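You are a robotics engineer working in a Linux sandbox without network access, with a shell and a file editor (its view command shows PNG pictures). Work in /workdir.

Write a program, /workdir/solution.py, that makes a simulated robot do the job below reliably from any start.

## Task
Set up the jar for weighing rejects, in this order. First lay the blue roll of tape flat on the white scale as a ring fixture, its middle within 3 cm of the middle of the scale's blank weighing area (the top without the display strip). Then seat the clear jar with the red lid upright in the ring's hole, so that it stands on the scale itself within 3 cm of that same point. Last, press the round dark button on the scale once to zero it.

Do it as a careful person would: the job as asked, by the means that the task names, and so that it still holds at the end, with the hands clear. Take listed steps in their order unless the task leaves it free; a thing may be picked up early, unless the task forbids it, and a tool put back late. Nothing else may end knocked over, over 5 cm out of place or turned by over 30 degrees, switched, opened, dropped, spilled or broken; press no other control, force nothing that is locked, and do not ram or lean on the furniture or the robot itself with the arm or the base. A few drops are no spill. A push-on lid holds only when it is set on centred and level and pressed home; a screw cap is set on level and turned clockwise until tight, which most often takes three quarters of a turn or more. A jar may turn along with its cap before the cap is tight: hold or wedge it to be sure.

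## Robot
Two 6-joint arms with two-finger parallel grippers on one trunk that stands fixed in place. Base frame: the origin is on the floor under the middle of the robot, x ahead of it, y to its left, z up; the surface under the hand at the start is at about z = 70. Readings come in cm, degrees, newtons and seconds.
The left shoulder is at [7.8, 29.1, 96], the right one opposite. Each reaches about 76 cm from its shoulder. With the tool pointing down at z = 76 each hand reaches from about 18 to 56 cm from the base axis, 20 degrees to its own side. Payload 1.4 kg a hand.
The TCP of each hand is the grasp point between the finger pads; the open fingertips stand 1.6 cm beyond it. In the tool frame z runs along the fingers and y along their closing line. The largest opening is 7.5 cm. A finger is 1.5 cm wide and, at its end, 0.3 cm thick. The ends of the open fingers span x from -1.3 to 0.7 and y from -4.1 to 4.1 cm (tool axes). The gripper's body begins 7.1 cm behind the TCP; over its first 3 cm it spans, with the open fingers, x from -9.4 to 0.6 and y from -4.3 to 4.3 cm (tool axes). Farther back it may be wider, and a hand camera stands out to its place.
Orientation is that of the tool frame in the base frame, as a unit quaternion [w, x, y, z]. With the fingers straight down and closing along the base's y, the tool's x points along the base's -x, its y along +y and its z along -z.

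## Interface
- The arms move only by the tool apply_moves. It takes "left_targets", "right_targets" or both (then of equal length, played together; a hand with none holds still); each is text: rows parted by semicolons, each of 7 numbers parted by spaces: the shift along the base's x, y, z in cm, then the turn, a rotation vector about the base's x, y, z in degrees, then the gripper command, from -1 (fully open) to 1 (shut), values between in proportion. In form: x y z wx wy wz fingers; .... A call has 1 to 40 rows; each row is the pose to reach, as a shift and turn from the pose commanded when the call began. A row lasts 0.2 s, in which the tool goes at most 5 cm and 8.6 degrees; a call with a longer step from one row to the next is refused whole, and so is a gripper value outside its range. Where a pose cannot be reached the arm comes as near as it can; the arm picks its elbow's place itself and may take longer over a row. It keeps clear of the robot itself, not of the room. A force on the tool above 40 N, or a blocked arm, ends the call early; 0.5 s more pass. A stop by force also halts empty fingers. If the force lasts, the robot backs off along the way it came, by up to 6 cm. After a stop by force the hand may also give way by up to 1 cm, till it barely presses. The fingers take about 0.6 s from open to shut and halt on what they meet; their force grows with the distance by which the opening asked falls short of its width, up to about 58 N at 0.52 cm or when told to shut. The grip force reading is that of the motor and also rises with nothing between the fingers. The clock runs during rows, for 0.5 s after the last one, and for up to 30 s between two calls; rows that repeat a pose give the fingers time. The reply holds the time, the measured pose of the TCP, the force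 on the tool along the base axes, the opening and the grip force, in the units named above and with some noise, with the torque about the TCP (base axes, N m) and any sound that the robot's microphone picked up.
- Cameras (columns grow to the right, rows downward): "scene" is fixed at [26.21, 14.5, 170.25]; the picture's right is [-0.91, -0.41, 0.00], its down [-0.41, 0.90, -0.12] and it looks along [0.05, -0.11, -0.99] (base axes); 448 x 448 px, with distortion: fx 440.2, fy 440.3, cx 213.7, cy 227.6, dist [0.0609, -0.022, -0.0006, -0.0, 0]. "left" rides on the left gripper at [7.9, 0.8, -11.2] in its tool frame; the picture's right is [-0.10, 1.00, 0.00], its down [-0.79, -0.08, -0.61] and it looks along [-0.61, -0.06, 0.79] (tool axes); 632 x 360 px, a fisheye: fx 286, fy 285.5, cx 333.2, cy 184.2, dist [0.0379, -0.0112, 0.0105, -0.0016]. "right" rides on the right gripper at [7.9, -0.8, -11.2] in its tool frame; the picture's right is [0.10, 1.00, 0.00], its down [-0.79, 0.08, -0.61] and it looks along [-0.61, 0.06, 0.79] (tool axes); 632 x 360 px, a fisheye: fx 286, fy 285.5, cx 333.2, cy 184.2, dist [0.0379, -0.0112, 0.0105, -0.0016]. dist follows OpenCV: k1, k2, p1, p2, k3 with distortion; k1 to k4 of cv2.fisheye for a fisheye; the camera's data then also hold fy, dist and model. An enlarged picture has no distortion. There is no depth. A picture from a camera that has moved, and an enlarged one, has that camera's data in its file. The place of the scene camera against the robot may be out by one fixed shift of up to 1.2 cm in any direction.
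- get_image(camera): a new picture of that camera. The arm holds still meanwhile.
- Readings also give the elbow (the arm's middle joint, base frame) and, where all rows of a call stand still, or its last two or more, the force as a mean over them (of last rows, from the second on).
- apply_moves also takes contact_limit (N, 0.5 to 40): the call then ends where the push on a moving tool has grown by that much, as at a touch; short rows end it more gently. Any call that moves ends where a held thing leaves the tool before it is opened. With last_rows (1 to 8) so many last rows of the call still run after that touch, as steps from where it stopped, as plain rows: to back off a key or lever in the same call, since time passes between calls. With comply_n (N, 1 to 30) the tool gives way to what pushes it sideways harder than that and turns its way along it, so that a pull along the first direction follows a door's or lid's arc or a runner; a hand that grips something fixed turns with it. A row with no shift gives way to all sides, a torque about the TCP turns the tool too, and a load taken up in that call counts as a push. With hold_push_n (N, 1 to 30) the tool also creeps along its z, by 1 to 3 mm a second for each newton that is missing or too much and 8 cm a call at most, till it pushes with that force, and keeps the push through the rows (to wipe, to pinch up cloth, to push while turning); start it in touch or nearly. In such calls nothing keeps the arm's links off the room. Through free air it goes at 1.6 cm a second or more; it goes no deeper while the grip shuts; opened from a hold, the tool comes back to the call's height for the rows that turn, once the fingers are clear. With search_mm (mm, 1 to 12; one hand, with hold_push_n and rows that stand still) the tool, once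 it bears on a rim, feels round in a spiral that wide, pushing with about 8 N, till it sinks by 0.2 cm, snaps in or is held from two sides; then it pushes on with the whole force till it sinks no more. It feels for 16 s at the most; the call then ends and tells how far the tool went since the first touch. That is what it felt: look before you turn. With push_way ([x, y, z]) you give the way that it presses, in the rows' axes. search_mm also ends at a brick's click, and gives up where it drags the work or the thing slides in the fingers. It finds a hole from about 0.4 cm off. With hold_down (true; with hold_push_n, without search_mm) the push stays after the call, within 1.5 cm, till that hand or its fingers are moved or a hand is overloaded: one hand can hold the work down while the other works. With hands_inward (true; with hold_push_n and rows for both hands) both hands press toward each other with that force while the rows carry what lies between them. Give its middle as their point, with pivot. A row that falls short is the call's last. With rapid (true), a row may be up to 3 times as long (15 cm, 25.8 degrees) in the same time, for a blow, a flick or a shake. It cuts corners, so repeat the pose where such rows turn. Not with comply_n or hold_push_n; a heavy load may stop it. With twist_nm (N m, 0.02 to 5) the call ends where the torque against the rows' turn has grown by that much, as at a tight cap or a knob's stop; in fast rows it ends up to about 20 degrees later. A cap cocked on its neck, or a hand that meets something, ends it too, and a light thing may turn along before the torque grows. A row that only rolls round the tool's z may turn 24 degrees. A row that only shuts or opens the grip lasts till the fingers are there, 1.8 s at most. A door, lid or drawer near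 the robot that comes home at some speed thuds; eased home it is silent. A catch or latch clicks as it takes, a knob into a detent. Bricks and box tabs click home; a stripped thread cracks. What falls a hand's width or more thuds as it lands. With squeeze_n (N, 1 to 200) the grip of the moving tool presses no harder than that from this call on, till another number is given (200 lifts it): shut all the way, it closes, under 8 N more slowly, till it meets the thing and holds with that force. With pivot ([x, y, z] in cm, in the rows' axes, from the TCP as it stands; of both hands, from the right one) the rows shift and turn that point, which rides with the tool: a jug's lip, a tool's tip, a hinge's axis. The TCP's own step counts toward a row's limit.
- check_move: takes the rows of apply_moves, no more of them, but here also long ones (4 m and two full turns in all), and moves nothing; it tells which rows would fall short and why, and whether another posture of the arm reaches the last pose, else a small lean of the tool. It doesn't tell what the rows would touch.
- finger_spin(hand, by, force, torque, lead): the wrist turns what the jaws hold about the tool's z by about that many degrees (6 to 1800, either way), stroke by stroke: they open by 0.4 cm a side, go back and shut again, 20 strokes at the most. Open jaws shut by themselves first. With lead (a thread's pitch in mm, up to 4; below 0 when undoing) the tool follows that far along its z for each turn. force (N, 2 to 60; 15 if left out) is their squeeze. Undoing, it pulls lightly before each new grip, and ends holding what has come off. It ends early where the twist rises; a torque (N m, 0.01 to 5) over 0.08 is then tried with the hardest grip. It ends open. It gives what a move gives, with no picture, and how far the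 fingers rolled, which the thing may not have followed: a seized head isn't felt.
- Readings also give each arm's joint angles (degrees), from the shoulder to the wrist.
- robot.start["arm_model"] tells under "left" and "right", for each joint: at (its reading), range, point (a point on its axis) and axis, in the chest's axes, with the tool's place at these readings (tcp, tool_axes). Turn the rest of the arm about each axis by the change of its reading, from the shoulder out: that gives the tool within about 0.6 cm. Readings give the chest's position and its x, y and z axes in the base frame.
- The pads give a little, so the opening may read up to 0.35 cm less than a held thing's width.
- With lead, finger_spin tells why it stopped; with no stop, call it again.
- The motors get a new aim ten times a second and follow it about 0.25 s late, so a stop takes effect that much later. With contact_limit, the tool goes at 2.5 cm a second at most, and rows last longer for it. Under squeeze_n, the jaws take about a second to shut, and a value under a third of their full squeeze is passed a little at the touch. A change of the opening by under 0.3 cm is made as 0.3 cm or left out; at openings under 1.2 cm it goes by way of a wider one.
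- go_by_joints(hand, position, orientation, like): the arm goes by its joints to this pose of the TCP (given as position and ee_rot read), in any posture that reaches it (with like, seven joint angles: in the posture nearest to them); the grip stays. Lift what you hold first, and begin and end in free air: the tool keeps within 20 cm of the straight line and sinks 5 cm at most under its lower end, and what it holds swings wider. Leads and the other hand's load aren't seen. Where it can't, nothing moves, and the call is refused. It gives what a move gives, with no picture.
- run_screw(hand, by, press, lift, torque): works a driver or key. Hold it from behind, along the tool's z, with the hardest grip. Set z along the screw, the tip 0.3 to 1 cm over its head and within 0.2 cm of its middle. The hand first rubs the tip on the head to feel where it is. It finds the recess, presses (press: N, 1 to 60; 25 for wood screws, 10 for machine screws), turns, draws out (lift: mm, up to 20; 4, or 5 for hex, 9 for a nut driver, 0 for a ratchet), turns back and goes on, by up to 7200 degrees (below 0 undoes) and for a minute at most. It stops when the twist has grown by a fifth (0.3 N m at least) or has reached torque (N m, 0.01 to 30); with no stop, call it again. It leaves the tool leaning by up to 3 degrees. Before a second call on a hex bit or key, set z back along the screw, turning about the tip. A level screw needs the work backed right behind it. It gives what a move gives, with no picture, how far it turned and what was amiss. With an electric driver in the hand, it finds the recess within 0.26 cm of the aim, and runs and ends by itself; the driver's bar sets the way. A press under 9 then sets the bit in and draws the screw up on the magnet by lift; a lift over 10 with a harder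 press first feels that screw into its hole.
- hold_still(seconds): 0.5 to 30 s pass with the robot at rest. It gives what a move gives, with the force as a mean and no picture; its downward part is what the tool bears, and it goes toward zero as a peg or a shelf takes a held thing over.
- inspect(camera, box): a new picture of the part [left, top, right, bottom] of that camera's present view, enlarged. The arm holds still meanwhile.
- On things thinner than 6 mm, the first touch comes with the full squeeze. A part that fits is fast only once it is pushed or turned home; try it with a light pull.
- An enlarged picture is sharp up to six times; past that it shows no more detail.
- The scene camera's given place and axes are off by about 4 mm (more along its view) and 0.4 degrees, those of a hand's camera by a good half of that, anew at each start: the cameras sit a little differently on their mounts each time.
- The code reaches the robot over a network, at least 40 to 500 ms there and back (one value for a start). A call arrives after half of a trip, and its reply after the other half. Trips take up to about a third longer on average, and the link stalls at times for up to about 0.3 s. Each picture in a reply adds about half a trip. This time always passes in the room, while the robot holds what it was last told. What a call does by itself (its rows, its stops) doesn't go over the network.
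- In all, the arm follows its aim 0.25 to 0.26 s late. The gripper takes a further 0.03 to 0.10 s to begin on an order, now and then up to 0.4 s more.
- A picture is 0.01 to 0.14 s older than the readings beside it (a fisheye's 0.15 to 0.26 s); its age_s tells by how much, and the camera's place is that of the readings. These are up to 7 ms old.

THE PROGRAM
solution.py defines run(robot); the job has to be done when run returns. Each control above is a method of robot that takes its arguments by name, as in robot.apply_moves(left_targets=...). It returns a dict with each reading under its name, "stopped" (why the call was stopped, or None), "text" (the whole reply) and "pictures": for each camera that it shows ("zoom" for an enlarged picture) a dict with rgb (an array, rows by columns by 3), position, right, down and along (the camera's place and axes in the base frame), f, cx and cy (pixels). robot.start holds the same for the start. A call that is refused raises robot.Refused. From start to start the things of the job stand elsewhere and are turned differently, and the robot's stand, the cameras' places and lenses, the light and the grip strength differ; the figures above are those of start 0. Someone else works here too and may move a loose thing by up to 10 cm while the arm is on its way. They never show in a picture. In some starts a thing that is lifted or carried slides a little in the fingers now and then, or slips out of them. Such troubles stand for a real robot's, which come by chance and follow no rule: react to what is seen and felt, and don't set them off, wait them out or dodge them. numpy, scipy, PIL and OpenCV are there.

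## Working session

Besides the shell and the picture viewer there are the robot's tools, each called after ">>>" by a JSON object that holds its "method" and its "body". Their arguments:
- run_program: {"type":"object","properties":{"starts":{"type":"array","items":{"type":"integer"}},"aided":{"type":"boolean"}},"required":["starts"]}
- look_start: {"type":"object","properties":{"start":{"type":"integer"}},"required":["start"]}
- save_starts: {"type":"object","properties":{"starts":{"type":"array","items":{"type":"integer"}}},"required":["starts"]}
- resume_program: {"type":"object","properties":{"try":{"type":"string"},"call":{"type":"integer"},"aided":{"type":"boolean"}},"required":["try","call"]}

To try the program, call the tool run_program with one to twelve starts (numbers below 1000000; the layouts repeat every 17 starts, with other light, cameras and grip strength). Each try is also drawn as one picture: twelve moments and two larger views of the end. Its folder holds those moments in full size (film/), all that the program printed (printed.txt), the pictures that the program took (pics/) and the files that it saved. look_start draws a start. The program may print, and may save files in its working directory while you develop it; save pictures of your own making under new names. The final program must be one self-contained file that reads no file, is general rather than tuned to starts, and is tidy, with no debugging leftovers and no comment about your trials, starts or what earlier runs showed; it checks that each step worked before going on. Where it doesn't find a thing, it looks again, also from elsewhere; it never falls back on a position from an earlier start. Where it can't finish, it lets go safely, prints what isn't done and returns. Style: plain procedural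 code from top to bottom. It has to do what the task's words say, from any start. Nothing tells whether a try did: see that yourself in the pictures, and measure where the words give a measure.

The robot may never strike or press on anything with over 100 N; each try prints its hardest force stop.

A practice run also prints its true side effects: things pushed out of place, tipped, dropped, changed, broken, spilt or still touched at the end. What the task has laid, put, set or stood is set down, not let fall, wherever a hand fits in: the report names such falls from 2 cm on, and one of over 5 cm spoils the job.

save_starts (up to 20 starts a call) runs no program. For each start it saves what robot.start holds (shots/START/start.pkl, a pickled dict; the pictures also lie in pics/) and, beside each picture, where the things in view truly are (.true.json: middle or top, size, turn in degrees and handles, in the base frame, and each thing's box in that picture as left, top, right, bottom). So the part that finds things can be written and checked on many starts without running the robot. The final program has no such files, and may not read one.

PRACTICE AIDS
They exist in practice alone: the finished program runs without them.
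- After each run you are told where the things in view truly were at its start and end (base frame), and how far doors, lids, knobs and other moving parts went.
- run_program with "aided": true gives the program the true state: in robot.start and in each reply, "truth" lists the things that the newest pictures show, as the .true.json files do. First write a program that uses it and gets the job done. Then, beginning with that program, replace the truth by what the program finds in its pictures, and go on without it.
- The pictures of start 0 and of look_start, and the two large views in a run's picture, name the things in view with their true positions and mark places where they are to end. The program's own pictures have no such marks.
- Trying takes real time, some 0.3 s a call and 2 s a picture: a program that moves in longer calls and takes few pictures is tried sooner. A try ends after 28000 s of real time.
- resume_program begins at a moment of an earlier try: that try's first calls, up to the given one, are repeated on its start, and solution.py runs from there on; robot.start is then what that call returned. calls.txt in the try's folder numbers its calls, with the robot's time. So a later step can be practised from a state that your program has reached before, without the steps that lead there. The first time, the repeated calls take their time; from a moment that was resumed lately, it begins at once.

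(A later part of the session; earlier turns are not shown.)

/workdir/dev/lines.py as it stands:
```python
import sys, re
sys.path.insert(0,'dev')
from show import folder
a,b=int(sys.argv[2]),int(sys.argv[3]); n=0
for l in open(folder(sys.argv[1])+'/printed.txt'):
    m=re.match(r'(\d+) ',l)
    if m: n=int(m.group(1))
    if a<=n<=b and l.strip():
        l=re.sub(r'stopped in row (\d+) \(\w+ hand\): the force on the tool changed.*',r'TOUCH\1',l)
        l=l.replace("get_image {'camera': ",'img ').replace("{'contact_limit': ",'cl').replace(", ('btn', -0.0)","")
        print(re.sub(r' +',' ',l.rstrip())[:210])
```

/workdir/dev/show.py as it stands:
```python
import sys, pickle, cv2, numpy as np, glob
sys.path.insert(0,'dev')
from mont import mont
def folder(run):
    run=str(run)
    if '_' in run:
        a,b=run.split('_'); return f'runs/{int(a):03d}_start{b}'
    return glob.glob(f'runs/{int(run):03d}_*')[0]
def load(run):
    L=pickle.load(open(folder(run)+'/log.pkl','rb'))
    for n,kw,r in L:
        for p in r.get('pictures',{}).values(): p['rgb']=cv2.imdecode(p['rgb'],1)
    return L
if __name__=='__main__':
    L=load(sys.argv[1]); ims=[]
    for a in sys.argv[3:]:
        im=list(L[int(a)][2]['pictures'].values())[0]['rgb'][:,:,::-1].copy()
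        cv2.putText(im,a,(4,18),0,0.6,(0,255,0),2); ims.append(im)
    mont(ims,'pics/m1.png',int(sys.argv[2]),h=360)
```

```bash
cd /workdir && python dev/lines.py 33_90 84 195 | grep -v "weak" | cut -c1-200
```

```text
84 t101.5 l 16 by [-14.23 30.45 8.77 -1.9 2.22 89.92 -1. ] -> [31.25 31.64 95.81] F [2.2, -0.5, 0.5] op 7.5 0.2
85 img 'scene'} [('tape', [46.8, 2.4, 73.0], 0), (' jar', [47.9, 2.7, 76.3], 66)]
 * scene {'scale': (([45.06, 3.05, 70.51]), 0.2, 0.94), 'ring': (([46.87, 3.53, 72.31]), 0, 0.58)}
86 img 'left'} [('tape', [46.8, 2.4, 73.0], 0), (' jar', [47.9, 2.7, 76.3], 66)]
 * lying [49.28 1.66 74.75] [52.83 2.5 76.27] 67 0.163 0.038
 * lying [49.96 1.03 74.17] [52.94 2.52 76.3 ] 57 0.185 0.059
 * lying [49.96 1.03 74.17] [52.94 2.52 76.3 ] 57 0.185 0.059
 * left [1.27 2.52 0. ] {'scale': (([45.2 , 1.91, 69.47]), 0.4, 0.66), 'ring': (([47.04, 2.37, 71.27]), 0, 0.5), 'jar': (([46.65, -0.61, 71.79]), 57, 0)}
87 img 'right'} [('tape', [46.8, 2.4, 73.0], 0), (' jar', [47.9, 2.7, 76.3], 66)]
 * leaning [47.03 0.53 72.77] 27 7 0.15 0.57
 * lying [50.05 3.58 75.11] [53.47 4.2 77. ] 61 0.084 0.347
 * right [0.37 2.5 0. ] {'scale': (([45.86, 1.33, 69.81]), -1.0, 0.69), 'ring': (([47.69, 1.87, 71.61]), 0, 0.46), 'jar': (([46.26, 2.89, 73. ]), 61, 0)}
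 * plan jar 13 left [0.26 0.97 0. ] [ 0.17 -0.04 -0.98] [37.63 17.01 74.95]
 * plan jar 378 left [-0.14 0.9 -0.42] [ 0.01 -0.42 -0.91] [50.12 1.22 74.51]
 * plan jar 310 right [-0.66 0.46 0.59] [ 0.03 0.8 -0.59] [50.19 1.15 74.33]
 * plan jar 58 left [0.72 0.7 0. ] [ 0.45 -0.46 -0.77] [37.44 17.42 73.01]
 * plan jar 415 left [ 0.45 -0.9 0. ] [ 0.48 0.24 -0.84] [50.64 1.37 74.65]
 * plan jar 38 left [-0.41 0.91 0. ] [ 0.59 0.26 -0.77] [37.3 16.66 73.01]
 * plan jar 306 left [-0.45 0.9 0. ] [ 0.48 0.24 -0.84] [50.19 1.15 74.33]
 * plan jar 308 left [0.86 0.06 0.5 ] [ 0.34 0.67 -0.66] [37.84 16.71 73.37]
 * plan jar 29 right [0. 1. 0.] [ 0.17 0. -0.98] [ 34.19 -32.08 74.95]
 * plan jar 500 None
 * plan jar 245 right [-0.66 0.46 0.59] [ 0.03 0.8 -0.59] [50.19 1.15 74.33]
 * plan jar 41 right [-0.92 0.39 0. ] [-0.25 -0.59 -0.77] [ 34.57 -31.88 73.39]
 * plan jar 500 None
 * plan jar 60 right [ 0.66 0.71 -0.26] [ 0.34 -0.58 -0.74] [ 33.96 -31.65 73.01]
 * plan jar 500 None
 * plan jar 70 right [-0.44 0.86 0.26] [ 0.48 0.47 -0.74] [ 33.86 -32.34 73.01]
 * plan jar 14 left [0.26 0.97 0. ] [ 0. -0. -1.] [30.4 26.43 75. ]
 * plan jar 397 left [-0.14 0.9 -0.42] [ 0.01 -0.42 -0.91] [50.12 1.22 74.51]
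 * plan jar 399 left [ 0.45 -0.9 0. ] [ 0.48 0.24 -0.84] [50.64 1.37 74.65]
 * plan jar 88 left [0.49 0.87 0. ] [ 0.56 -0.31 -0.77] [30.09 26.69 73.01]
 * plan jar 386 left [-0.45 0.9 0. ] [ 0.48 0.24 -0.84] [50.19 1.15 74.33]
 * plan jar 63 left [-0.63 0.73 0.26] [ 0.36 0.57 -0.74] [30.14 25.95 73.01]
 * plan jar 305 left [-0.45 0.9 0. ] [ 0.48 0.24 -0.84] [50.19 1.15 74.33]
 * plan jar 55 left [0.94 0.35 0. ] [-0.23 0.6 -0.77] [30.76 26.15 73.39]
 * plan jar 245 right [-0.66 0.46 0.59] [ 0.03 0.8 -0.59] [50.19 1.15 74.33]
88 t111.2 r 13 by [ 18.82 21.67 -12.22 50.27 -19.96 40.07 -1. ] -> [ 49.83 -10.46 83.34] F [-6.4, -0.9, 0.7] op 7.48 0.2
89 img 'right'} [('tape', [46.8, 2.4, 73.0], 0), (' jar', [47.9, 2.7, 76.3], 66)]
 * right [0.26 1.95 0. ] {'scale': (([44.71, 2.39, 70.04]), 0.2, 0.28), 'ring': (([46.5 , 2.98, 71.84]), 0, 0.4)}
90 t113.2 r 3 by [ 0.11 4.22 -3.54 0.34 0.66 0.44 -1. ] -> [49.82 -6.19 80.04] F [-5.7, -1.4, 2.0] op 7.48 0.0
91 img 'right'} [('tape', [46.8, 2.4, 73.0], 0), (' jar', [47.9, 2.7, 76.3], 66)]
 * right [0.23 1.91 0. ] {'scale': (([44.62, 2.52, 70.26]), 0.1, 0.28), 'ring': (([46.46, 3.1 , 72.06]), 0, 0.45)}
92 t115.3 r 4 by [ 0. 0. 5.96 0. 0. 0. -1. ] -> [49.81 -6.37 84.55] F [-0.5, -0.5, -2.0] op 7.48 0.1
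93 t118.6 r 13 by [-18.81 -25.63 10.45 -51.07 19.46 -38.92 -1. ] -> [ 31.37 -31.44 95.81] F [3.4, -0.4, 0.5] op 7.48 0.0
94 img 'scene'} [('tape', [46.8, 2.4, 73.0], 0), (' jar', [47.9, 2.7, 76.3], 66)]
 * scene {'scale': (([45.06, 3.05, 70.51]), 0.2, 0.94), 'ring': (([46.87, 3.53, 72.31]), 0, 0.57)}
95 img 'left'} [('tape', [46.8, 2.4, 73.0], 0), (' jar', [47.9, 2.7, 76.3], 66)]
 * lying [49.41 1.54 74.79] [52.91 2.45 76.39] 66 0.178 0.037
 * lying [49.99 1.02 74.3 ] [52.98 2.47 76.43] 57 0.199 0.046
 * left [1.17 2.45 0. ] {'scale': (([45.21, 1.88, 69.57]), 0.3, 0.67), 'ring': (([47.03, 2.34, 71.37]), 0, 0.5), 'jar': (([46.65, -0.61, 71.94]), 57, 0)}
96 img 'right'} [('tape', [46.8, 2.4, 73.0], 0), (' jar', [47.9, 2.7, 76.3], 66)]
 * leaning [46.92 0.57 72.78] 28 7 0.13 0.57
 * lying [50.05 3.26 75.04] [53.45 4.07 76.88] 62 0.079 0.344
 * lying [49.77 3.05 75.28] [53.25 3.85 76.97] 65 0.071 0.355
 * right [0.47 2.33 0. ] {'scale': (([45.92, 1.25, 69.79]), -1.1, 0.69), 'ring': (([47.72, 1.76, 71.59]), 0, 0.47), 'jar': (([45.89, 2.16, 73.4 ]), 65, 0)}
 * plan jar 21 left [0.71 0.71 0. ] [ 0.24 -0.24 -0.94] [ 44.08 -11.09 74.9 ]
 * plan jar 374 left [-0.14 0.9 -0.42] [ 0. -0.43 -0.9 ] [50.14 1.2 74.64]
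 * plan jar 265 right [-0.65 0.47 0.6 ] [ 0.03 0.8 -0.6 ] [50.21 1.13 74.46]
 * plan jar 317 left [1. 0.1 0. ] [ 0.06 -0.64 -0.77] [ 44.21 -10.61 73.01]
 * plan jar 500 None
 * plan jar 32 right [0.25 0.97 0. ] [ 0.62 -0.16 -0.77] [ 43.62 -11.12 73.01]
 * plan jar 464 left [-0.44 0.9 -0. ] [ 0.48 0.24 -0.84] [50.21 1.13 74.46]
 * plan jar 31 right [-0.83 0.56 0. ] [ 0.36 0.53 -0.77] [ 43.9 -11.85 73.01]
 * plan jar 32 right [0. 1. 0.] [ 0.34 0. -0.94] [ 34.21 -32.08 74.9 ]
 * plan jar 500 None
 * plan jar 266 right [-0.65 0.47 0.6 ] [ 0.03 0.8 -0.6 ] [50.21 1.13 74.46]
 * plan jar 41 right [-0.92 0.39 0. ] [-0.25 -0.59 -0.77] [ 34.57 -31.88 73.39]
 * plan jar 500 None
 * plan jar 60 right [ 0.66 0.71 -0.26] [ 0.34 -0.58 -0.74] [ 33.96 -31.65 73.01]
 * plan jar 500 None
 * plan jar 70 right [-0.44 0.86 0.26] [ 0.48 0.47 -0.74] [ 33.86 -32.34 73.01]
 * plan jar 32 right [0. 1. 0.] [ 0.34 0. -0.94] [ 34.21 -32.08 74.9 ]
 * plan jar 500 None
 * plan jar 266 right [-0.65 0.47 0.6 ] [ 0.03 0.8 -0.6 ] [50.21 1.13 74.46]
 * plan jar 41 right [-0.92 0.39 0. ] [-0.25 -0.59 -0.77] [ 34.57 -31.88 73.39]
 * plan jar 500 None
 * plan jar 60 right [ 0.66 0.71 -0.26] [ 0.34 -0.58 -0.74] [ 33.96 -31.65 73.01]
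 * plan jar 500 None
 * plan jar 70 right [-0.44 0.86 0.26] [ 0.48 0.47 -0.74] [ 33.86 -32.34 73.01]
 * plan jar 374 left [-0.14 0.9 -0.42] [ 0. -0.43 -0.9 ] [50.14 1.2 74.64]
97 t128.3 l 12 by [ 18.92 -24.48 -8.5 -26.58 3.44 7.08 -1. ] -> [50.1 7.38 87.87] F [-8.2, 2.0, -0.3] op 7.5 0.1
98 img 'left'} [('tape', [46.8, 2.4, 73.0], 0), (' jar', [47.9, 2.7, 76.3], 66)]
 * lying [47.99 2.09 76.53] [51.54 2.99 78.02] 68 0.022 0.1
 * lying [47.99 2.09 76.53] [51.54 2.99 78.02] 68 0.022 0.1
 * left [1.17 2.45 0. ] {'jar': (([44.05, 1.08, 74.87]), 68, 0)}
99 t130.7 l 4 by [ 0.34 -0.93 -3.16 -3.36 10.23 -12.51 -1. ] -> [51.86 6.19 86.01] F [-4.4, 0.6, 0.8] op 7.5 0.0
100 t131.6 l 3 by [-1.42 0.26 -1.3 0.35 8.72 -5.11 -1. ] -> [51.97 6.22 84.38] F [-1.3, -0.2, 0.2] op 7.5 0.0
101 t132.5 l 3 by [-1.53 0.23 -0.05 0.23 8.06 -4.92 -1. ] -> [50.47 6.57 83.66] F [-1.1, -1.6, -4.1] op 7.5 0.1
102 img 'left'} [('tape', [46.8, 2.4, 73.0], 0), (' jar', [47.9, 2.7, 76.3], 66)]
 * lying [48.26 2.24 76.47] [51.85 3.1 77.88] 69 0.016 0.103
 * left [1.8 2.34 0. ] {'ring': (([46.97, 2.11, 72.18]), 0, 0.3), 'jar': (([44.27, 1.28, 74.89]), 69, 0)}
103 t134.5 l 3 by [-0.02 -0.83 -0.7 -1.91 5.46 -5.62 -1. ] -> [50.4 6.53 83.91] F [0.0, -1.4, -2.1] op 7.5 0.0
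104 t135.4 l 3 by [ 0.05 -0.8 -0.95 -1.65 5.25 -5.48 -1. ] -> [51.02 6.33 84.83] F [-3.6, -0.3, -0.6] op 7.5 0.1
105 t136.3 l 3 by [-0.57 -0.59 -1.88 -0.53 7.74 -4.99 -1. ] -> [51.43 6.08 85.64] F [-6.0, 1.8, 0.0] op 7.5 0.0
106 t137.2 l 3 by [-0.98 -0.34 -2.69 0.4 9.54 -4.88 -1. ] -> [51.88 5.97 83.88] F [-8.0, 2.2, -2.0] op 7.5 0.0
107 t138.3 l 3 by [ 0. 0. 2.12 0. 0. 0. -1. ] -> [51.21 6.11 83.22] F [-7.3, 2.0, -6.4] op 7.5 0.0
108 t141.0 l 10 by [-20.21 25.89 11.78 29.14 -7.62 1.2 -1. ] -> [29.13 32.75 97.97] F [3.4, 1.5, 1.7] op 7.5 0.0
109 img 'scene'} [('tape', [46.8, 2.4, 73.0], 0), (' jar', [47.9, 2.7, 76.3], 66)]
 * scene {'scale': (([45.06, 3.05, 70.51]), 0.2, 0.94), 'ring': (([46.87, 3.53, 72.31]), 0, 0.56)}
110 img 'left'} [('tape', [46.8, 2.4, 73.0], 0), (' jar', [47.9, 2.7, 76.3], 66)]
 * lying [48.35 1.88 74.6 ] [51.95 2.65 76.03] 69 0.143 0.036
 * left [0.9 1.2 0. ] {'scale': (([44.55, 1.88, 69.11]), 0.6, 0.65), 'ring': (([46.37, 2.34, 70.91]), 0, 0.51), 'jar': (([44.34, 1.02, 73.01]), 69, 0)}
111 img 'right'} [('tape', [46.8, 2.4, 73.0], 0), (' jar', [47.9, 2.7, 76.3], 66)]
 * leaning [46.48 0.76 73.05] 27 2 0.11 0.57
 * lying [50.11 3.5 75.01] [53.58 4.25 76.74] 64 0.088 0.366
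 * lying [49.83 3.3 75.24] [53.37 4.01 76.85] 66 0.078 0.366
 * right [0.52 2.44 0. ] {'scale': (([45.87, 1.3 , 69.8 ]), -1.1, 0.69), 'ring': (([47.71, 1.82, 71.6 ]), 0, 0.45), 'jar': (([45.89, 2.52, 73.46]), 66, 0)}
 * plan jar 22 right [-0.5 0.87 0. ] [ 0.3 0.17 -0.94] [ 44.11 -11.21 74.9 ]
 * plan jar 500 None
 * plan jar 281 right [-0.36 0.81 0.47] [ 0.2 0.55 -0.81] [48.62 1.94 74.71]
 * plan jar 317 left [0.99 0.1 0. ] [ 0.07 -0.64 -0.77] [ 44.28 -10.39 73.01]
 * plan jar 500 None
 * plan jar 32 right [0.24 0.97 0. ] [ 0.62 -0.16 -0.77] [ 43.69 -10.9 73.01]
 * plan jar 500 None
 * plan jar 31 right [-0.83 0.56 0. ] [ 0.36 0.53 -0.77] [ 43.97 -11.63 73.01]
 * plan jar 31 right [0. 1. 0.] [ 0.17 0. -0.98] [ 34.19 -32.08 74.95]
 * plan jar 500 None
 * plan jar 281 right [-0.36 0.81 0.47] [ 0.2 0.55 -0.81] [48.62 1.94 74.71]
 * plan jar 41 right [-0.92 0.39 0. ] [-0.25 -0.59 -0.77] [ 34.57 -31.88 73.39]
 * plan jar 500 None
 * plan jar 60 right [ 0.66 0.71 -0.26] [ 0.34 -0.58 -0.74] [ 33.96 -31.65 73.01]
 * plan jar 500 None
 * plan jar 70 right [-0.44 0.86 0.26] [ 0.48 0.47 -0.74] [ 33.86 -32.34 73.01]
 * plan jar 22 right [-0.5 0.87 0. ] [ 0.3 0.17 -0.94] [ 44.03 -11.43 74.9 ]
 * plan jar 500 None
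 * plan jar 281 right [-0.36 0.81 0.47] [ 0.2 0.55 -0.81] [48.62 1.94 74.71]
 * plan jar 316 left [1. 0.1 0. ] [ 0.06 -0.64 -0.77] [ 44.21 -10.61 73.01]
 * plan jar 500 None
 * plan jar 32 right [0.25 0.97 0. ] [ 0.62 -0.16 -0.77] [ 43.62 -11.12 73.01]
 * plan jar 500 None
 * plan jar 31 right [-0.83 0.56 0. ] [ 0.36 0.53 -0.77] [ 43.9 -11.85 73.01]
 * plan jar 281 right [-0.36 0.81 0.47] [ 0.2 0.55 -0.81] [48.62 1.94 74.71]
112 t149.9 r 12 by [ 14.52 25.62 -9.77 32.47 -17.38 17.01 -1. ] -> [45.69 -6.55 86.2 ] F [-5.3, -2.3, 1.3] op 7.48 0.0
113 img 'right'} [('tape', [46.8, 2.4, 73.0], 0), (' jar', [47.9, 2.7, 76.3], 66)]
 * lying [48.03 3.73 76.52] [51.52 4.75 78.07] 67 0.058 0.329
 * lying [47.78 3.61 76.72] [51.35 4.57 78.11] 69 0.077 0.355
 * right [-0.18 2.99 0. ] {'ring': (([46.68, 3.2 , 72.24]), 0, 0.51), 'jar': (([43.8 , 2.54, 75.17]), 69, 0)}
114 t152.1 r 3 by [ 0.84 5.07 -1.92 1.18 0.44 3.84 -1. ] -> [46.46 -1.42 84.32] F [-5.6, -3.3, 1.1] op 7.48 0.1
115 img 'right'} [('tape', [46.8, 2.4, 73.0], 0), (' jar', [47.9, 2.7, 76.3], 66)]
 * lying [47.45 3.38 76.97] [50.96 4.6 78.3 ] 70 0.08 0.246
 * lying [47.23 3.66 77.19] [50.94 4.43 78.33] 73 0.109 0.297
 * right [-0.43 3.03 0. ] {'ring': (([46.48, 3.31, 72.41]), 0, 0.38), 'jar': (([43.1 , 2.81, 75.92]), 73, 0)}
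116 t154.1 r 2 by [ 0.01 1.2 -0.99 -0.57 4.4 -3.23 -1. ] -> [46.67 0.02 83.5 ] F [-2.7, -1.7, 0.7] op 7.48 0.1
117 t155.2 r 2 by [-0.2 -0.24 -0.05 -0.55 0.03 -0.52 -1. ] -> [46.47 -0.21 83.07] F [6.4, 1.9, -0.7] op 7.48 0.0
118 img 'right'} [('tape', [46.8, 2.4, 73.0], 0), (' jar', [47.9, 2.7, 76.3], 66)]
 * lying [47.42 3.51 77.08] [51.02 4.63 78.27] 72 0.081 0.334
 * lying [47.22 3.46 77.16] [50.86 4.46 78.29] 73 0.13 0.383
 * right [-0.47 3.25 0. ] {'ring': (([46.48, 3.31, 72.46]), 0, 0.43), 'jar': (([43.15, 2.33, 75.91]), 73, 0)}
119 t157.2 r 2 by [ 0.36 0.29 -0.59 0.13 -0.57 3.98 -1. ] -> [46.85 -0.01 83.04] F [-5.5, -2.3, 0.1] op 7.48 0.1
120 t159.5 r 8 by [ 0.34 1.98 -3.42 0.32 0.75 0.72 -1. ] -> [46.88 1.84 79.32] F [-4.8, -2.9, 1.1] op 7.48 0.0
121 t161.4 r 6 by [ 0.61 1.69 -2.07 0.02 -0.5 -0.46 -1. ] -> [47.86 3.98 78.15] F [-3.9, -2.2, 2.7] op 7.47 0.1
 * before grip [0.37 0.45 0.9 ]
122 t163.7 r 4 by [ 0. 0. 0. 0. 0. 0. -0.52] {'squeeze_n': 15} -> [47.98 3.94 77.94] F [0.5, -0.8, 2.6] op 6.37 15.9
123 img 'right'} [('tape', [47.0, 2.7, 73.0], 0), (' jar', [48.1, 3.1, 76.3], 67)]
 * held jar 5.4540367574319575
124 t166.4 r 6 by [ 0. 0. 4.03 0. 0. 0. -0.52] -> [47.43 3.53 80.18] F [0.2, 0.6, -0.6] op 5.79 0.0 stopped in row 6 (right hand): the held thing left the tool; the commanded pose is now the measured 
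125 t168.2 r 4 by [ 0. 0. 0. 0. 0. 0. -1.] -> [47.43 3.53 80.18] F [0.2, 0.1, 0.7] op 7.49 0.1
126 t169.5 r 3 by [ 0. 0. 2. 0. 0. 0. -1.] -> [46.97 3.24 81. ] F [0.1, -0.3, -2.0] op 7.49 0.0
127 t171.0 r 4 by [ 0. 0. 5. 0. 0. 0. -1.] -> [47.18 3.31 86.09] F [-0.3, -0.5, -2.5] op 7.49 0.0
128 t173.9 r 11 by [-16.18 -35.31 8.91 -32.56 9.4 -20.21 -1. ] -> [ 31.36 -31.6 96.04] F [5.1, -0.2, 1.2] op 7.49 0.0
129 img 'scene'} [('tape', [46.2, 2.6, 73.0], 0), (' jar', [47.0, 3.0, 76.4], 78)]
 * scene {'scale': (([45.06, 3.06, 70.5 ]), 0.2, 0.94), 'ring': (([46.25, 3.72, 72.3 ]), 0, 0.58)}
130 img 'left'} [('tape', [46.2, 2.6, 73.0], 0), (' jar', [47.0, 3.0, 76.4], 78)]
 * lying [48.12 2.47 75.46] [51.12 4.79 76.54] 74 0.197 0.075
 * lying [48.11 2.48 75.46] [51.13 4.78 76.53] 74 0.197 0.075
 * left [0.98 1.75 0. ] {'scale': (([45.35, 1.93, 69.67]), 0.3, 0.66), 'ring': (([46.55, 2.61, 71.47]), 0, 0.5), 'jar': (([44.74, -0.09, 74.27]), 74, 0)}
131 img 'right'} [('tape', [46.2, 2.6, 73.0], 0), (' jar', [47.0, 3.0, 76.4], 78)]
 * leaning [45.38 0.01 73.03] 27 2 0.08 0.57
 * lying [48.83 3.56 75.01] [52.17 5.2 76.35] 70 0.109 0.353
 * right [0.26 2.68 0. ] {'scale': (([45.86, 1.23, 69.59]), -1.2, 0.71), 'ring': (([47.06, 1.91, 71.39]), 0, 0.51), 'jar': (([45.12, 1.74, 73.52]), 70, 0)}
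 * plan jar 22 left [0.71 0.71 0. ] [ 0.24 -0.24 -0.94] [ 42.67 -10.74 74.9 ]
 * plan jar 420 left [-0.28 0.68 -0.68] [-0.05 -0.72 -0.7 ] [48.28 2.78 75.69]
 * plan jar 175 right [-0.64 0.73 0.25] [ 0.05 0.36 -0.93] [48.34 2.65 75.54]
 * plan jar 289 left [0.7 0.07 0.71] [ 0.6 -0.59 -0.54] [ 42.94 -10.25 73.06]
 * plan jar 482 left [ 0.61 -0.8 0. ] [ 0.22 0.16 -0.96] [48.8 3. 75.7]
 * plan jar 32 right [0.25 0.97 0. ] [ 0.62 -0.16 -0.77] [ 42.21 -10.77 73.01]
 * plan jar 481 left [ 0.61 -0.8 0. ] [ 0.22 0.16 -0.96] [48.8 3. 75.7]
 * plan jar 34 right [-0.83 0.56 0. ] [ 0.36 0.53 -0.77] [ 42.49 -11.5 73.01]
 * plan jar 22 right [0. 1. 0.] [ 0.17 0. -0.98] [ 34.19 -32.08 74.95]
 * plan jar 500 None
 * plan jar 176 right [-0.64 0.73 0.25] [ 0.05 0.36 -0.93] [48.34 2.65 75.54]
 * plan jar 41 right [-0.92 0.39 0. ] [-0.25 -0.59 -0.77] [ 34.57 -31.88 73.39]
 * plan jar 500 None
 * plan jar 60 right [ 0.66 0.71 -0.26] [ 0.34 -0.58 -0.74] [ 33.96 -31.65 73.01]
 * plan jar 500 None
 * plan jar 70 right [-0.44 0.86 0.26] [ 0.48 0.47 -0.74] [ 33.86 -32.34 73.01]
 * plan jar 22 right [0. 1. 0.] [ 0.17 0. -0.98] [ 34.19 -32.08 74.95]
 * plan jar 500 None
 * plan jar 176 right [-0.64 0.73 0.25] [ 0.05 0.36 -0.93] [48.34 2.65 75.54]
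 * plan jar 41 right [-0.92 0.39 0. ] [-0.25 -0.59 -0.77] [ 34.57 -31.88 73.39]
 * plan jar 500 None
 * plan jar 60 right [ 0.66 0.71 -0.26] [ 0.34 -0.58 -0.74] [ 33.96 -31.65 73.01]
 * plan jar 500 None
< truncated lines 195-341 >
....66 73.01] 27 3 0.07 0.57
 * lying [50.87 7.26 73.34] [54.57 8.66 73.34] 90 0.106 0.047
 * lying [49.38 4.27 74.53] [52.63 5.91 76.07] 67 0.172 0.321
 * right [0.33 2.76 0. ] {'scale': (([45.78, 1.32, 69.57]), -1.2, 0.73), 'ring': (([47.03, 2.17, 71.37]), 0, 0.5), 'jar': (([45.77, 2.43, 72.83]), 67, 0)}
 * plan jar 22 left [0.71 0.71 0. ] [ 0.24 -0.24 -0.94] [ 42.22 -11.13 74.9 ]
 * plan jar 500 None
 * plan jar 401 right [-0.5 0.83 0.25] [ 0.03 0.31 -0.95] [47.98 2.98 75.64]
 * plan jar 235 left [0.7 0.06 0.71] [ 0.6 -0.59 -0.54] [ 42.49 -10.64 73.06]
 * plan jar 500 None
 * plan jar 33 right [0.26 0.97 0. ] [ 0.62 -0.17 -0.77] [ 41.76 -11.15 73.01]
 * plan jar 478 left [-0.48 0.88 -0. ] [ 0.16 0.09 -0.98] [47.98 2.98 75.64]
 * plan jar 35 right [-0.82 0.57 0. ] [ 0.37 0.53 -0.77] [ 42.03 -11.88 73.01]
 * plan jar 107 right [0. 1. 0.] [ 0.17 0. -0.98] [ 34.19 -32.08 74.95]
 * plan jar 500 None
 * plan jar 401 right [-0.5 0.83 0.25] [ 0.03 0.31 -0.95] [47.98 2.98 75.64]
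 * plan jar 41 right [-0.92 0.39 0. ] [-0.25 -0.59 -0.77] [ 34.57 -31.88 73.39]
 * plan jar 500 None
 * plan jar 60 right [ 0.66 0.71 -0.26] [ 0.34 -0.58 -0.74] [ 33.96 -31.65 73.01]
 * plan jar 500 None
 * plan jar 70 right [-0.44 0.86 0.26] [ 0.48 0.47 -0.74] [ 33.86 -32.34 73.01]
 * plan jar 107 right [0. 1. 0.] [ 0.17 0. -0.98] [ 34.19 -32.08 74.95]
 * plan jar 500 None
 * plan jar 401 right [-0.5 0.83 0.25] [ 0.03 0.31 -0.95] [47.98 2.98 75.64]
 * plan jar 41 right [-0.92 0.39 0. ] [-0.25 -0.59 -0.77] [ 34.57 -31.88 73.39]
 * plan jar 500 None
 * plan jar 60 right [ 0.66 0.71 -0.26] [ 0.34 -0.58 -0.74] [ 33.96 -31.65 73.01]
 * plan jar 500 None
 * plan jar 70 right [-0.44 0.86 0.26] [ 0.48 0.47 -0.74] [ 33.86 -32.34 73.01]
 * plan jar 500 None
163 img 'scene'} [('tape', [46.2, 2.8, 73.0], 0), (' jar', [47.1, 3.2, 76.4], 78)]
 * scene {'scale': (([45.06, 3.05, 70.51]), 0.2, 0.94), 'ring': (([46.29, 3.88, 72.31]), 0, 0.53)}
164 img 'left'} [('tape', [46.2, 2.8, 73.0], 0), (' jar', [47.1, 3.2, 76.4], 78)]
 * lying [47.8 2.73 75.46] [51.24 4.53 76.14] 80 0.286 0.073
 * lying [48.45 2.24 74.9 ] [51.27 4.66 76.23] 70 0.246 0.071
 * left [1.02 2.04 0. ] {'scale': (([45.22, 1.92, 69.6 ]), 0.2, 0.62), 'ring': (([46.46, 2.77, 71.4 ]), 0, 0.49), 'jar': (([45.3 , -0.46, 73.42]), 70, 0)}
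165 img 'right'} [('tape', [46.2, 2.8, 73.0], 0), (' jar', [47.1, 3.2, 76.4], 78)]
 * leaning [44.99 2.02 73.14] 24 1 0.13 0.57
 * lying [49.26 4.07 74.96] [52.59 5.73 76.28] 70 0.133 0.323
 * right [0.44 2.49 0. ] {'scale': (([45.87, 1.29, 69.76]), -1.1, 0.73), 'ring': (([47.12, 2.16, 71.56]), 0, 0.52), 'jar': (([45.54, 2.23, 73.48]), 70, 0)}
 * plan jar 22 left [0.71 0.71 0. ] [ 0.24 -0.24 -0.94] [ 42.43 -10.66 74.9 ]
 * plan jar 468 left [-0.44 0.77 -0.47] [-0.04 -0.54 -0.84] [48.61 2.5 75.18]
 * plan jar 375 right [-0.69 0.55 0.47] [-0.1 0.57 -0.82] [48.66 2.42 75. ]
 * plan jar 245 left [0.7 0.07 0.71] [ 0.6 -0.59 -0.54] [ 42.69 -10.17 73.06]
 * plan jar 500 None
 * plan jar 33 right [0.25 0.97 0. ] [ 0.62 -0.16 -0.77] [ 41.97 -10.69 73.01]
 * plan jar 500 None
 * plan jar 34 right [-0.83 0.56 0. ] [ 0.36 0.53 -0.77] [ 42.24 -11.42 73.01]
 * plan jar 109 right [0. 1. 0.] [ 0.17 0. -0.98] [ 34.19 -32.08 74.95]
 * plan jar 500 None
 * plan jar 376 right [-0.69 0.55 0.47] [-0.1 0.57 -0.82] [48.66 2.42 75. ]
 * plan jar 41 right [-0.92 0.39 0. ] [-0.25 -0.59 -0.77] [ 34.57 -31.88 73.39]
 * plan jar 500 None
 * plan jar 60 right [ 0.66 0.71 -0.26] [ 0.34 -0.58 -0.74] [ 33.96 -31.65 73.01]
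 * plan jar 500 None
 * plan jar 70 right [-0.44 0.86 0.26] [ 0.48 0.47 -0.74] [ 33.86 -32.34 73.01]
 * plan jar 22 left [0.71 0.71 0. ] [ 0.24 -0.24 -0.94] [ 42.22 -11.13 74.9 ]
 * plan jar 468 left [-0.44 0.77 -0.47] [-0.04 -0.54 -0.84] [48.61 2.5 75.18]
 * plan jar 375 right [-0.69 0.55 0.47] [-0.1 0.57 -0.82] [48.66 2.42 75. ]
 * plan jar 234 left [0.7 0.06 0.71] [ 0.6 -0.59 -0.54] [ 42.49 -10.64 73.06]
 * plan jar 500 None
 * plan jar 33 right [0.26 0.97 0. ] [ 0.62 -0.17 -0.77] [ 41.76 -11.15 73.01]
 * plan jar 500 None
 * plan jar 35 right [-0.82 0.57 0. ] [ 0.37 0.53 -0.77] [ 42.03 -11.88 73.01]
 * plan jar 468 left [-0.44 0.77 -0.47] [-0.04 -0.54 -0.84] [48.61 2.5 75.18]
166 t251.2 l 12 by [ 20.52 -22.68 -10.74 -32.34 5.6 21.98 -1. ] -> [49.28 10.41 87.32] F [-7.2, 1.4, 0.2] op 7.5 0.1
167 img 'left'} [('tape', [46.2, 2.8, 73.0], 0), (' jar', [47.1, 3.2, 76.4], 78)]
 * lying [47.37 2.23 75.39] [50.98 3.82 75.39] 90 0.223 0.092
 * lying [47.37 2.23 75.39] [50.98 3.82 75.39] 90 0.223 0.092
 * lying [46.89 3. 76.96] [50.25 4.92 77.72] 79 0.053 0.114
 * left [1.3 2.47 0. ] {'scale': (([44.96, 1.7 , 70.31]), -0.3, 0.29), 'jar': (([43.14, 0.86, 76.1 ]), 79, 0)}
168 t253.7 l 4 by [ 0.11 -1.81 -2.99 -5.63 6.94 -11.27 -1. ] -> [51.66 8.05 84.17] F [-10.1, 0.2, -0.1] op 7.5 0.1
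169 t255.0 l 3 by [-2.27 0.55 -0.05 1.59 7.05 -0.37 -1. ] -> [49.99 8.34 81.91] F [4.9, -1.8, -5.6] op 7.5 0.0
170 t255.9 l 2 by [-0.6 0.26 2.42 0.53 1.93 -0.2 -1. ] -> [50.34 8.32 82.88] F [0.7, -2.0, -4.2] op 7.5 0.1
171 t256.8 l 2 by [-0.95 0.28 1.45 0.87 3.25 -0.07 -1. ] -> [49.6 8.43 83.94] F [7.1, -1.1, -3.3] op 7.5 0.0
172 img 'left'} [('tape', [46.2, 2.8, 73.0], 0), (' jar', [47.1, 3.2, 76.4], 78)]
 * lying [46.85 3.04 76.5 ] [50.16 4.92 77.57] 74 0.059 0.119
 * lying [46.85 3.04 76.5 ] [50.16 4.92 77.57] 74 0.059 0.119
 * lying [46.85 3.04 76.5 ] [50.16 4.92 77.57] 74 0.059 0.119
 * left [1.68 2.31 0. ] {'scale': (([44.88, 1.82, 70.05]), 0.2, 0.29), 'ring': (([46.15, 2.57, 71.85]), 0, 0.31), 'jar': (([43.17, 0.95, 75.32]), 74, 0)}
173 t259.0 l 2 by [-1.11 -1.13 -1.25 2.46 -1.77 -0. -1. ] -> [46.16 7.65 83.89] F [3.4, -0.5, 0.0] op 7.5 0.1
174 t260.3 l 3 by [ 2.33 -0.35 -1.2 -0.86 -7.66 -0.63 -1. ] -> [48.03 7.44 82.54] F [-9.6, 1.6, -1.0] op 7.5 0.2
175 t261.4 l 2 by [ 0.46 -0.14 -0.05 -0.22 -1.17 -0.17 -1. ] -> [48.65 7.34 83.01] F [-5.2, 1.3, 0.2] op 7.5 0.0
176 img 'left'} [('tape', [46.2, 2.8, 73.0], 0), (' jar', [47.1, 3.2, 76.4], 78)]
 * lying [47.29 2.37 75.55] [50.91 3.95 75.55] 90 0.213 0.063
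 * lying [47.29 2.37 75.55] [50.91 3.95 75.55] 90 0.213 0.063
 * lying [47. 2.94 76.58] [50.31 4.91 77.43] 78 0.035 0.11
 * lying [47. 2.94 76.58] [50.31 4.91 77.43] 78 0.035 0.11
 * lying [47. 2.94 76.58] [50.31 4.91 77.43] 78 0.035 0.11
 * left [1.73 2.86 0. ] {'scale': (([44.91, 1.8 , 70.11]), -0.1, 0.29), 'ring': (([46.11, 2.55, 71.91]), 0, 0.3), 'jar': (([43.3 , 0.74, 75.63]), 78, 0)}
177 t263.5 l 2 by [-0.03 -0.52 -1.23 -2.01 2.96 0.91 -1. ] -> [48.77 6.92 81.81] F [-6.7, 1.4, 0.9] op 7.5 0.1
178 t265.8 l 7 by [-0.91 -2.09 -2.74 -0.74 1.61 0.33 -1. ] -> [48.09 4.82 79.12] F [3.9, -0.9, 0.3] op 7.5 0.0
179 t267.7 l 6 by [-0.86 -1.63 -2.3 -0.02 0.32 -0.09 -1. ] -> [47.24 3.06 78.17] F [-10.7, 2.4, 5.4] op 7.48 0.0
180 t269.4 l 5 by [ 0. 0. 7.83 0. 0. 0. -1. ] -> [46.6 3.1 83.26] F [0.8, 0.5, -2.2] op 7.5 0.0
181 t272.1 l 10 by [-15.6 28.9 11.74 36.05 -23.39 -15.11 -1. ] -> [31.44 31.82 95.96] F [3.3, 0.2, 0.5] op 7.5 0.0
182 img 'scene'} [('tape', [45.6, 1.4, 73.0], 0), (' jar', [46.4, 1.9, 76.4], 77)]
 * scene {'scale': (([45.06, 3.05, 70.51]), 0.2, 0.94), 'ring': (([45.65, 2.53, 72.31]), 0, 0.61)}
183 img 'left'} [('tape', [45.6, 1.4, 73.0], 0), (' jar', [46.4, 1.9, 76.4], 77)]
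 * lying [46.86 1.68 75.64] [50.29 3.51 76.35] 80 0.26 0.071
 * left [1.25 2.57 0. ] {'scale': (([45.2 , 1.9 , 69.44]), 0.4, 0.66), 'ring': (([45.8 , 1.32, 71.24]), 0, 0.5), 'jar': (([43.04, -0.36, 74.85]), 80, 0)}
184 img 'right'} [('tape', [45.6, 1.4, 73.0], 0), (' jar', [46.4, 1.9, 76.4], 77)]
 * leaning [44.45 1.05 73.06] 26 2 0.14 0.57
 * lying [48.27 2.39 75.16] [51.49 4.21 76.54] 70 0.102 0.312
 * right [0.45 2.47 0. ] {'scale': (([45.89, 1.32, 69.77]), -1.0, 0.79), 'ring': (([46.44, 0.81, 71.57]), 0, 0.49), 'jar': (([44.68, 0.36, 73.62]), 70, 0)}
 * plan jar 47 left [0.71 0.71 0. ] [ 0.24 -0.24 -0.94] [ 42.43 -10.66 74.9 ]
 * plan jar 500 None
 * plan jar 418 left [ 0.47 -0.88 0. ] [ 0.16 0.08 -0.98] [47.64 2.09 75.8 ]
 * plan jar 312 left [1. 0.1 0. ] [ 0.06 -0.64 -0.77] [ 42.56 -10.19 73.01]
 * plan jar 500 None
 * plan jar 34 right [0.25 0.97 0. ] [ 0.62 -0.16 -0.77] [ 41.97 -10.69 73.01]
 * plan jar 490 left [-0.47 0.88 -0. ] [ 0.16 0.08 -0.98] [47.12 1.82 75.69]
 * plan jar 34 right [-0.83 0.56 0. ] [ 0.36 0.53 -0.77] [ 42.24 -11.42 73.01]
 * plan jar 95 right [0. 1. 0.] [ 0.17 0. -0.98] [ 34.19 -32.08 74.95]
 * plan jar 500 None
 * plan jar 450 right [-0.47 0.88 -0. ] [ 0.16 0.08 -0.98] [47.12 1.82 75.69]
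 * plan jar 41 right [-0.92 0.39 0. ] [-0.25 -0.59 -0.77] [ 34.57 -31.88 73.39]
 * plan jar 500 None
 * plan jar 60 right [ 0.66 0.71 -0.26] [ 0.34 -0.58 -0.74] [ 33.96 -31.65 73.01]
 * plan jar 500 None
 * plan jar 70 right [-0.44 0.86 0.26] [ 0.48 0.47 -0.74] [ 33.86 -32.34 73.01]
 * plan jar 47 left [0.71 0.71 0. ] [ 0.24 -0.24 -0.94] [ 42.43 -10.66 74.9 ]
 * plan jar 500 None
 * plan jar 418 left [ 0.47 -0.88 0. ] [ 0.16 0.08 -0.98] [47.64 2.09 75.8 ]
 * plan jar 312 left [1. 0.1 0. ] [ 0.06 -0.64 -0.77] [ 42.56 -10.19 73.01]
 * plan jar 500 None
 * plan jar 34 right [0.25 0.97 0. ] [ 0.62 -0.16 -0.77] [ 41.97 -10.69 73.01]
 * plan jar 490 left [-0.47 0.88 -0. ] [ 0.16 0.08 -0.98] [47.12 1.82 75.69]
 * plan jar 34 right [-0.83 0.56 0. ] [ 0.36 0.53 -0.77] [ 42.24 -11.42 73.01]
 * plan jar 500 None
185 img 'scene'} [('tape', [45.6, 1.4, 73.0], 0), (' jar', [46.4, 1.9, 76.4], 77)]
 * scene {'scale': (([45.06, 3.05, 70.51]), 0.2, 0.94), 'ring': (([45.64, 2.53, 72.31]), 0, 0.6)}
186 img 'left'} [('tape', [45.6, 1.4, 73.0], 0), (' jar', [46.4, 1.9, 76.4], 77)]
 * lying [47.03 1.52 75.62] [50.45 3.35 76.35] 79 0.225 0.069
 * left [1.14 2.43 0. ] {'scale': (([45.24, 1.89, 69.57]), 0.3, 0.65), 'ring': (([45.82, 1.33, 71.37]), 0, 0.5), 'jar': (([43.22, -0.52, 74.8 ]), 79, 0)}
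187 img 'right'} [('tape', [45.6, 1.4, 73.0], 0), (' jar', [46.4, 1.9, 76.4], 77)]
 * leaning [44.87 -0.2 72.95] 28 4 0.16 0.57
 * lying [48.29 2.39 75.1 ] [51.51 4.2 76.51] 69 0.1 0.301
 * lying [48. 2.6 75.37] [51.5 4.02 76.51] 73 0.107 0.314
 * right [0.4 2.49 0. ] {'scale': (([45.88, 1.31, 69.74]), -1.0, 0.79), 'ring': (([46.43, 0.8 , 71.54]), 0, 0.51), 'jar': (([44.1 , 1.01, 74.09]), 73, 0)}
 * plan jar 47 left [0.71 0.71 0. ] [ 0.24 -0.24 -0.94] [ 42.43 -10.66 74.9 ]
 * plan jar 500 None
 * plan jar 409 right [-0.5 0.83 0.25] [ 0.04 0.31 -0.95] [47.29 1.66 75.67]
 * plan jar 311 left [1. 0.1 0. ] [ 0.06 -0.64 -0.77] [ 42.56 -10.19 73.01]
 * plan jar 500 None
 * plan jar 34 right [0.25 0.97 0. ] [ 0.62 -0.16 -0.77] [ 41.97 -10.69 73.01]
 * plan jar 493 left [-0.47 0.88 -0. ] [ 0.16 0.09 -0.98] [47.29 1.66 75.67]
 * plan jar 34 right [-0.83 0.56 0. ] [ 0.36 0.53 -0.77] [ 42.24 -11.42 73.01]
 * plan jar 95 right [0. 1. 0.] [ 0.17 0. -0.98] [ 34.19 -32.08 74.95]
 * plan jar 500 None
 * plan jar 410 right [-0.5 0.83 0.25] [ 0.04 0.31 -0.95] [47.29 1.66 75.67]
 * plan jar 41 right [-0.92 0.39 0. ] [-0.25 -0.59 -0.77] [ 34.57 -31.88 73.39]
 * plan jar 500 None
 * plan jar 60 right [ 0.66 0.71 -0.26] [ 0.34 -0.58 -0.74] [ 33.96 -31.65 73.01]
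 * plan jar 500 None
 * plan jar 70 right [-0.44 0.86 0.26] [ 0.48 0.47 -0.74] [ 33.86 -32.34 73.01]
 * plan jar 47 left [0.71 0.71 0. ] [ 0.24 -0.24 -0.94] [ 42.43 -10.66 74.9 ]
 * plan jar 500 None
 * plan jar 409 right [-0.5 0.83 0.25] [ 0.04 0.31 -0.95] [47.29 1.66 75.67]
 * plan jar 311 left [1. 0.1 0. ] [ 0.06 -0.64 -0.77] [ 42.56 -10.19 73.01]
 * plan jar 500 None
 * plan jar 34 right [0.25 0.97 0. ] [ 0.62 -0.16 -0.77] [ 41.97 -10.69 73.01]
 * plan jar 493 left [-0.47 0.88 -0. ] [ 0.16 0.09 -0.98] [47.29 1.66 75.67]
 * plan jar 34 right [-0.83 0.56 0. ] [ 0.36 0.53 -0.77] [ 42.24 -11.42 73.01]
 * plan jar 500 None
188 img 'scene'} [('tape', [45.6, 1.4, 73.0], 0), (' jar', [46.4, 1.9, 76.4], 77)]
 * scene {'scale': (([45.06, 3.05, 70.51]), 0.2, 0.94), 'ring': (([45.64, 2.53, 72.31]), 0, 0.6)}
189 img 'left'} [('tape', [45.6, 1.4, 73.0], 0), (' jar', [46.4, 1.9, 76.4], 77)]
 * lying [47.02 1.5 75.64] [50.44 3.35 76.35] 80 0.236 0.065
 * left [1.12 2.42 0. ] {'scale': (([45.25, 1.86, 69.57]), 0.3, 0.67), 'ring': (([45.83, 1.29, 71.37]), 0, 0.5), 'jar': (([43.21, -0.56, 74.85]), 80, 0)}
190 img 'right'} [('tape', [45.6, 1.4, 73.0], 0), (' jar', [46.4, 1.9, 76.4], 77)]
 * leaning [44.37 0.8 73.15] 24 1 0.13 0.57
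 * lying [48.29 2.41 75.13] [51.51 4.21 76.54] 69 0.099 0.296
 * lying [48. 2.62 75.39] [51.5 4.03 76.55] 73 0.106 0.301
 * lying [48.49 2.96 74.92] [51.84 4.45 76.37] 68 0.125 0.38
 * right [0.45 2.51 0. ] {'scale': (([45.88, 1.32, 69.77]), -1.0, 0.77), 'ring': (([46.41, 0.81, 71.57]), 0, 0.47), 'jar': (([44.75, 1.29, 73.29]), 68, 0)}
 * plan jar 47 left [0.71 0.71 0. ] [ 0.24 -0.24 -0.94] [ 42.43 -10.66 74.9 ]
 * plan jar 500 None
 * plan jar 408 right [-0.5 0.83 0.25] [ 0.03 0.31 -0.95] [47.28 1.64 75.69]
 * plan jar 312 left [1. 0.1 0. ] [ 0.06 -0.64 -0.77] [ 42.56 -10.19 73.01]
 * plan jar 500 None
 * plan jar 34 right [0.25 0.97 0. ] [ 0.62 -0.16 -0.77] [ 41.97 -10.69 73.01]
 * plan jar 491 left [-0.48 0.88 0. ] [ 0.16 0.09 -0.98] [47.28 1.64 75.69]
 * plan jar 34 right [-0.83 0.56 0. ] [ 0.36 0.53 -0.77] [ 42.24 -11.42 73.01]
 * plan jar 95 right [0. 1. 0.] [ 0.17 0. -0.98] [ 34.19 -32.08 74.95]
 * plan jar 500 None
 * plan jar 409 right [-0.5 0.83 0.25] [ 0.03 0.31 -0.95] [47.28 1.64 75.69]
 * plan jar 41 right [-0.92 0.39 0. ] [-0.25 -0.59 -0.77] [ 34.57 -31.88 73.39]
 * plan jar 500 None
 * plan jar 60 right [ 0.66 0.71 -0.26] [ 0.34 -0.58 -0.74] [ 33.96 -31.65 73.01]
 * plan jar 500 None
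 * plan jar 70 right [-0.44 0.86 0.26] [ 0.48 0.47 -0.74] [ 33.86 -32.34 73.01]
 * plan jar 47 left [0.71 0.71 0. ] [ 0.24 -0.24 -0.94] [ 42.43 -10.66 74.9 ]
 * plan jar 500 None
 * plan jar 408 right [-0.5 0.83 0.25] [ 0.03 0.31 -0.95] [47.28 1.64 75.69]
 * plan jar 312 left [1. 0.1 0. ] [ 0.06 -0.64 -0.77] [ 42.56 -10.19 73.01]
 * plan jar 500 None
 * plan jar 34 right [0.25 0.97 0. ] [ 0.62 -0.16 -0.77] [ 41.97 -10.69 73.01]
 * plan jar 491 left [-0.48 0.88 0. ] [ 0.16 0.09 -0.98] [47.28 1.64 75.69]
 * plan jar 34 right [-0.83 0.56 0. ] [ 0.36 0.53 -0.77] [ 42.24 -11.42 73.01]
 * plan jar 500 None
191 img 'scene'} [('tape', [45.6, 1.4, 73.0], 0), (' jar', [46.4, 1.9, 76.4], 77)]
 * scene {'scale': (([45.06, 3.05, 70.5 ]), 0.2, 0.94), 'ring': (([45.65, 2.54, 72.3 ]), 0, 0.6)}
192 img 'left'} [('tape', [45.6, 1.4, 73.0], 0), (' jar', [46.4, 1.9, 76.4], 77)]
 * lying [47. 1.53 75.63] [50.42 3.36 76.37] 79 0.225 0.071
 * left [1.11 2.4 0. ] {'scale': (([45.26, 1.85, 69.59]), 0.3, 0.66), 'ring': (([45.85, 1.27, 71.39]), 0, 0.5), 'jar': (([43.19, -0.51, 74.81]), 79, 0)}
193 img 'right'} [('tape', [45.6, 1.4, 73.0], 0), (' jar', [46.4, 1.9, 76.4], 77)]
 * leaning [44.91 -0.19 72.93] 29 5 0.12 0.57
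 * lying [48.31 2.48 75.06] [51.55 4.22 76.49] 69 0.103 0.327
 * right [0.41 2.48 0. ] {'scale': (([45.88, 1.31, 69.74]), -1.0, 0.8), 'ring': (([46.44, 0.8 , 71.54]), 0, 0.5), 'jar': (([44.7 , 0.53, 73.47]), 69, 0)}
Stopped, as too many moves have failed. Not done: seating the jar in the ring, zeroing the scale.
```

```bash
cd /workdir && cat > dev/t_nat.py <<'E'
"""Natural losses of the jar: height at the loss, outcome."""
import sys, glob, pickle, numpy as np
np.set_printoptions(precision=1, suppress=True, linewidth=200, legacy='1.25')
def tr(r, name):
    for t in r.get('truth', []):
        if t['name'] == name: return t
tot=0; n=0
for d in sorted(glob.glob('runs/0*_start*')):
    if int(d[5:8])<int(sys.argv[1]): continue
    try: L = pickle.load(open(d + '/log.pkl', 'rb'))
    except Exception: continue
    tot+=1
    rd=L[0][2]; hold=None
    for i,(nm,kw,r) in enumerate(L):
        if nm!='apply_moves': continue
        h='left' if 'left_targets' in kw else 'right'
        f=float(kw[h+'_targets'].split()[-1])
        if kw.get('squeeze_n')==15 and r[h+'_gripper_force']>5:
            t=tr(r,'reject jar'); hold=(i,r['time'],np.array(r[h+'_position']),t and t['tilt'],r[h+'_ee_rot']); prev=r; continue
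        if hold and f<-0.7: hold=None
        if hold and r[h+'_gripper_force']<3:
            j=min(i+8,len(L)-1); ts=[tr(x[2],'reject jar') for x in L[i:j]]; ts=[t for t in ts if t]
            if hold[3] is not None and hold[3]<5:
                n+=1
                print(d[5:],i,'dt %.1f'%(r['time']-hold[1]),'shift',np.array(r[h+'_position'])-hold[2],'prev',np.array(prev[h+'_position'])-hold[2],'-> tilt',ts[-1]['tilt'] if ts else None,'z',ts[-1]['centre'][2] if ts else None)
            hold=None
        prev=r
print(tot,n)
E
python dev/t_nat.py 10
```

```text
015_start36 57 dt 3.9 shift [ 3.  -7.   3.8] prev [-0.6  0.   2.5] -> tilt 90 z 73.2
015_start38 66 dt 8.8 shift [ 3.9 -6.9  9.4] prev [  6.9 -12.4   9.5] -> tilt 90 z 73.2
017_start38 87 dt 12.2 shift [ 11.3 -19.4   7.3] prev [  9.6 -16.5   7.1] -> tilt 90 z 3.2
017_start49 64 dt 6.2 shift [ 4.6 -7.   3.5] prev [ 3.1 -4.   3.7] -> tilt 0 z 74.4
017_start49 85 dt 4.1 shift [ 2.3 -3.1  4.4] prev [-0.6  0.3  2.6] -> tilt 0 z 74.4
017_start50 115 dt 6.2 shift [ 2.9 -4.2  6.5] prev [-0.6  0.2  2.8] -> tilt 0 z 74.4
017_start50 135 dt 3.7 shift [-0.5  0.3  4. ] prev [0. 0. 0.] -> tilt 0 z 74.4
020_start5 72 dt 10.1 shift [ 10.7 -15.    6.8] prev [  7.8 -11.2   5.2] -> tilt 180 z 74.7
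021_start7 56 dt 6.3 shift [ 1.4 -8.3  7.5] prev [ 0.9 -4.6  7.6] -> tilt 90 z 73.2
022_start16 74 dt 3.0 shift [-0.3  0.2  2.7] prev [0. 0. 0.] -> tilt 0 z 74.4
022_start6 62 dt 3.9 shift [ 1.7 -2.4  6. ] prev [-0.6  0.3  3.6] -> tilt 0 z 74.4
022_start7 135 dt 2.3 shift [-0.4  0.2  5.6] prev [0. 0. 0.] -> tilt 0 z 74.4
023_start54 73 dt 11.1 shift [  3.3 -20.6   7.2] prev [  2.8 -16.5   7.1] -> tilt 0 z 76.2
023_start54 94 dt 3.7 shift [ 0.1 -0.   6.6] prev [-0.6  0.3  3.9] -> tilt 0 z 76.2
023_start57 61 dt 5.2 shift [ 1.4 -2.4  5.2] prev [-0.4  0.2  2.6] -> tilt 0 z 74.4
023_start57 80 dt 3.3 shift [-0.4  0.2  4. ] prev [0. 0. 0.] -> tilt 0 z 74.4
023_start57 112 dt 6.3 shift [ 2.7 -4.2  6.7] prev [-0.6  0.2  3.1] -> tilt 90 z 73.2
029_start65 152 dt 4.6 shift [ 1.2 -0.7  7.1] prev [-0.8  2.1  4.6] -> tilt 0 z 74.4
032_start85 58 dt 4.5 shift [ 0.2 -4.3  2.7] prev [-0.7 -0.1  1.3] -> tilt 0 z 74.4
032_start86 59 dt 2.8 shift [-0.4  1.2  3.4] prev [0. 0. 0.] -> tilt 0 z 74.4
033_start88 145 dt 2.4 shift [-0.7  0.1  5.2] prev [0. 0. 0.] -> tilt 90 z 3.2
117 21
```

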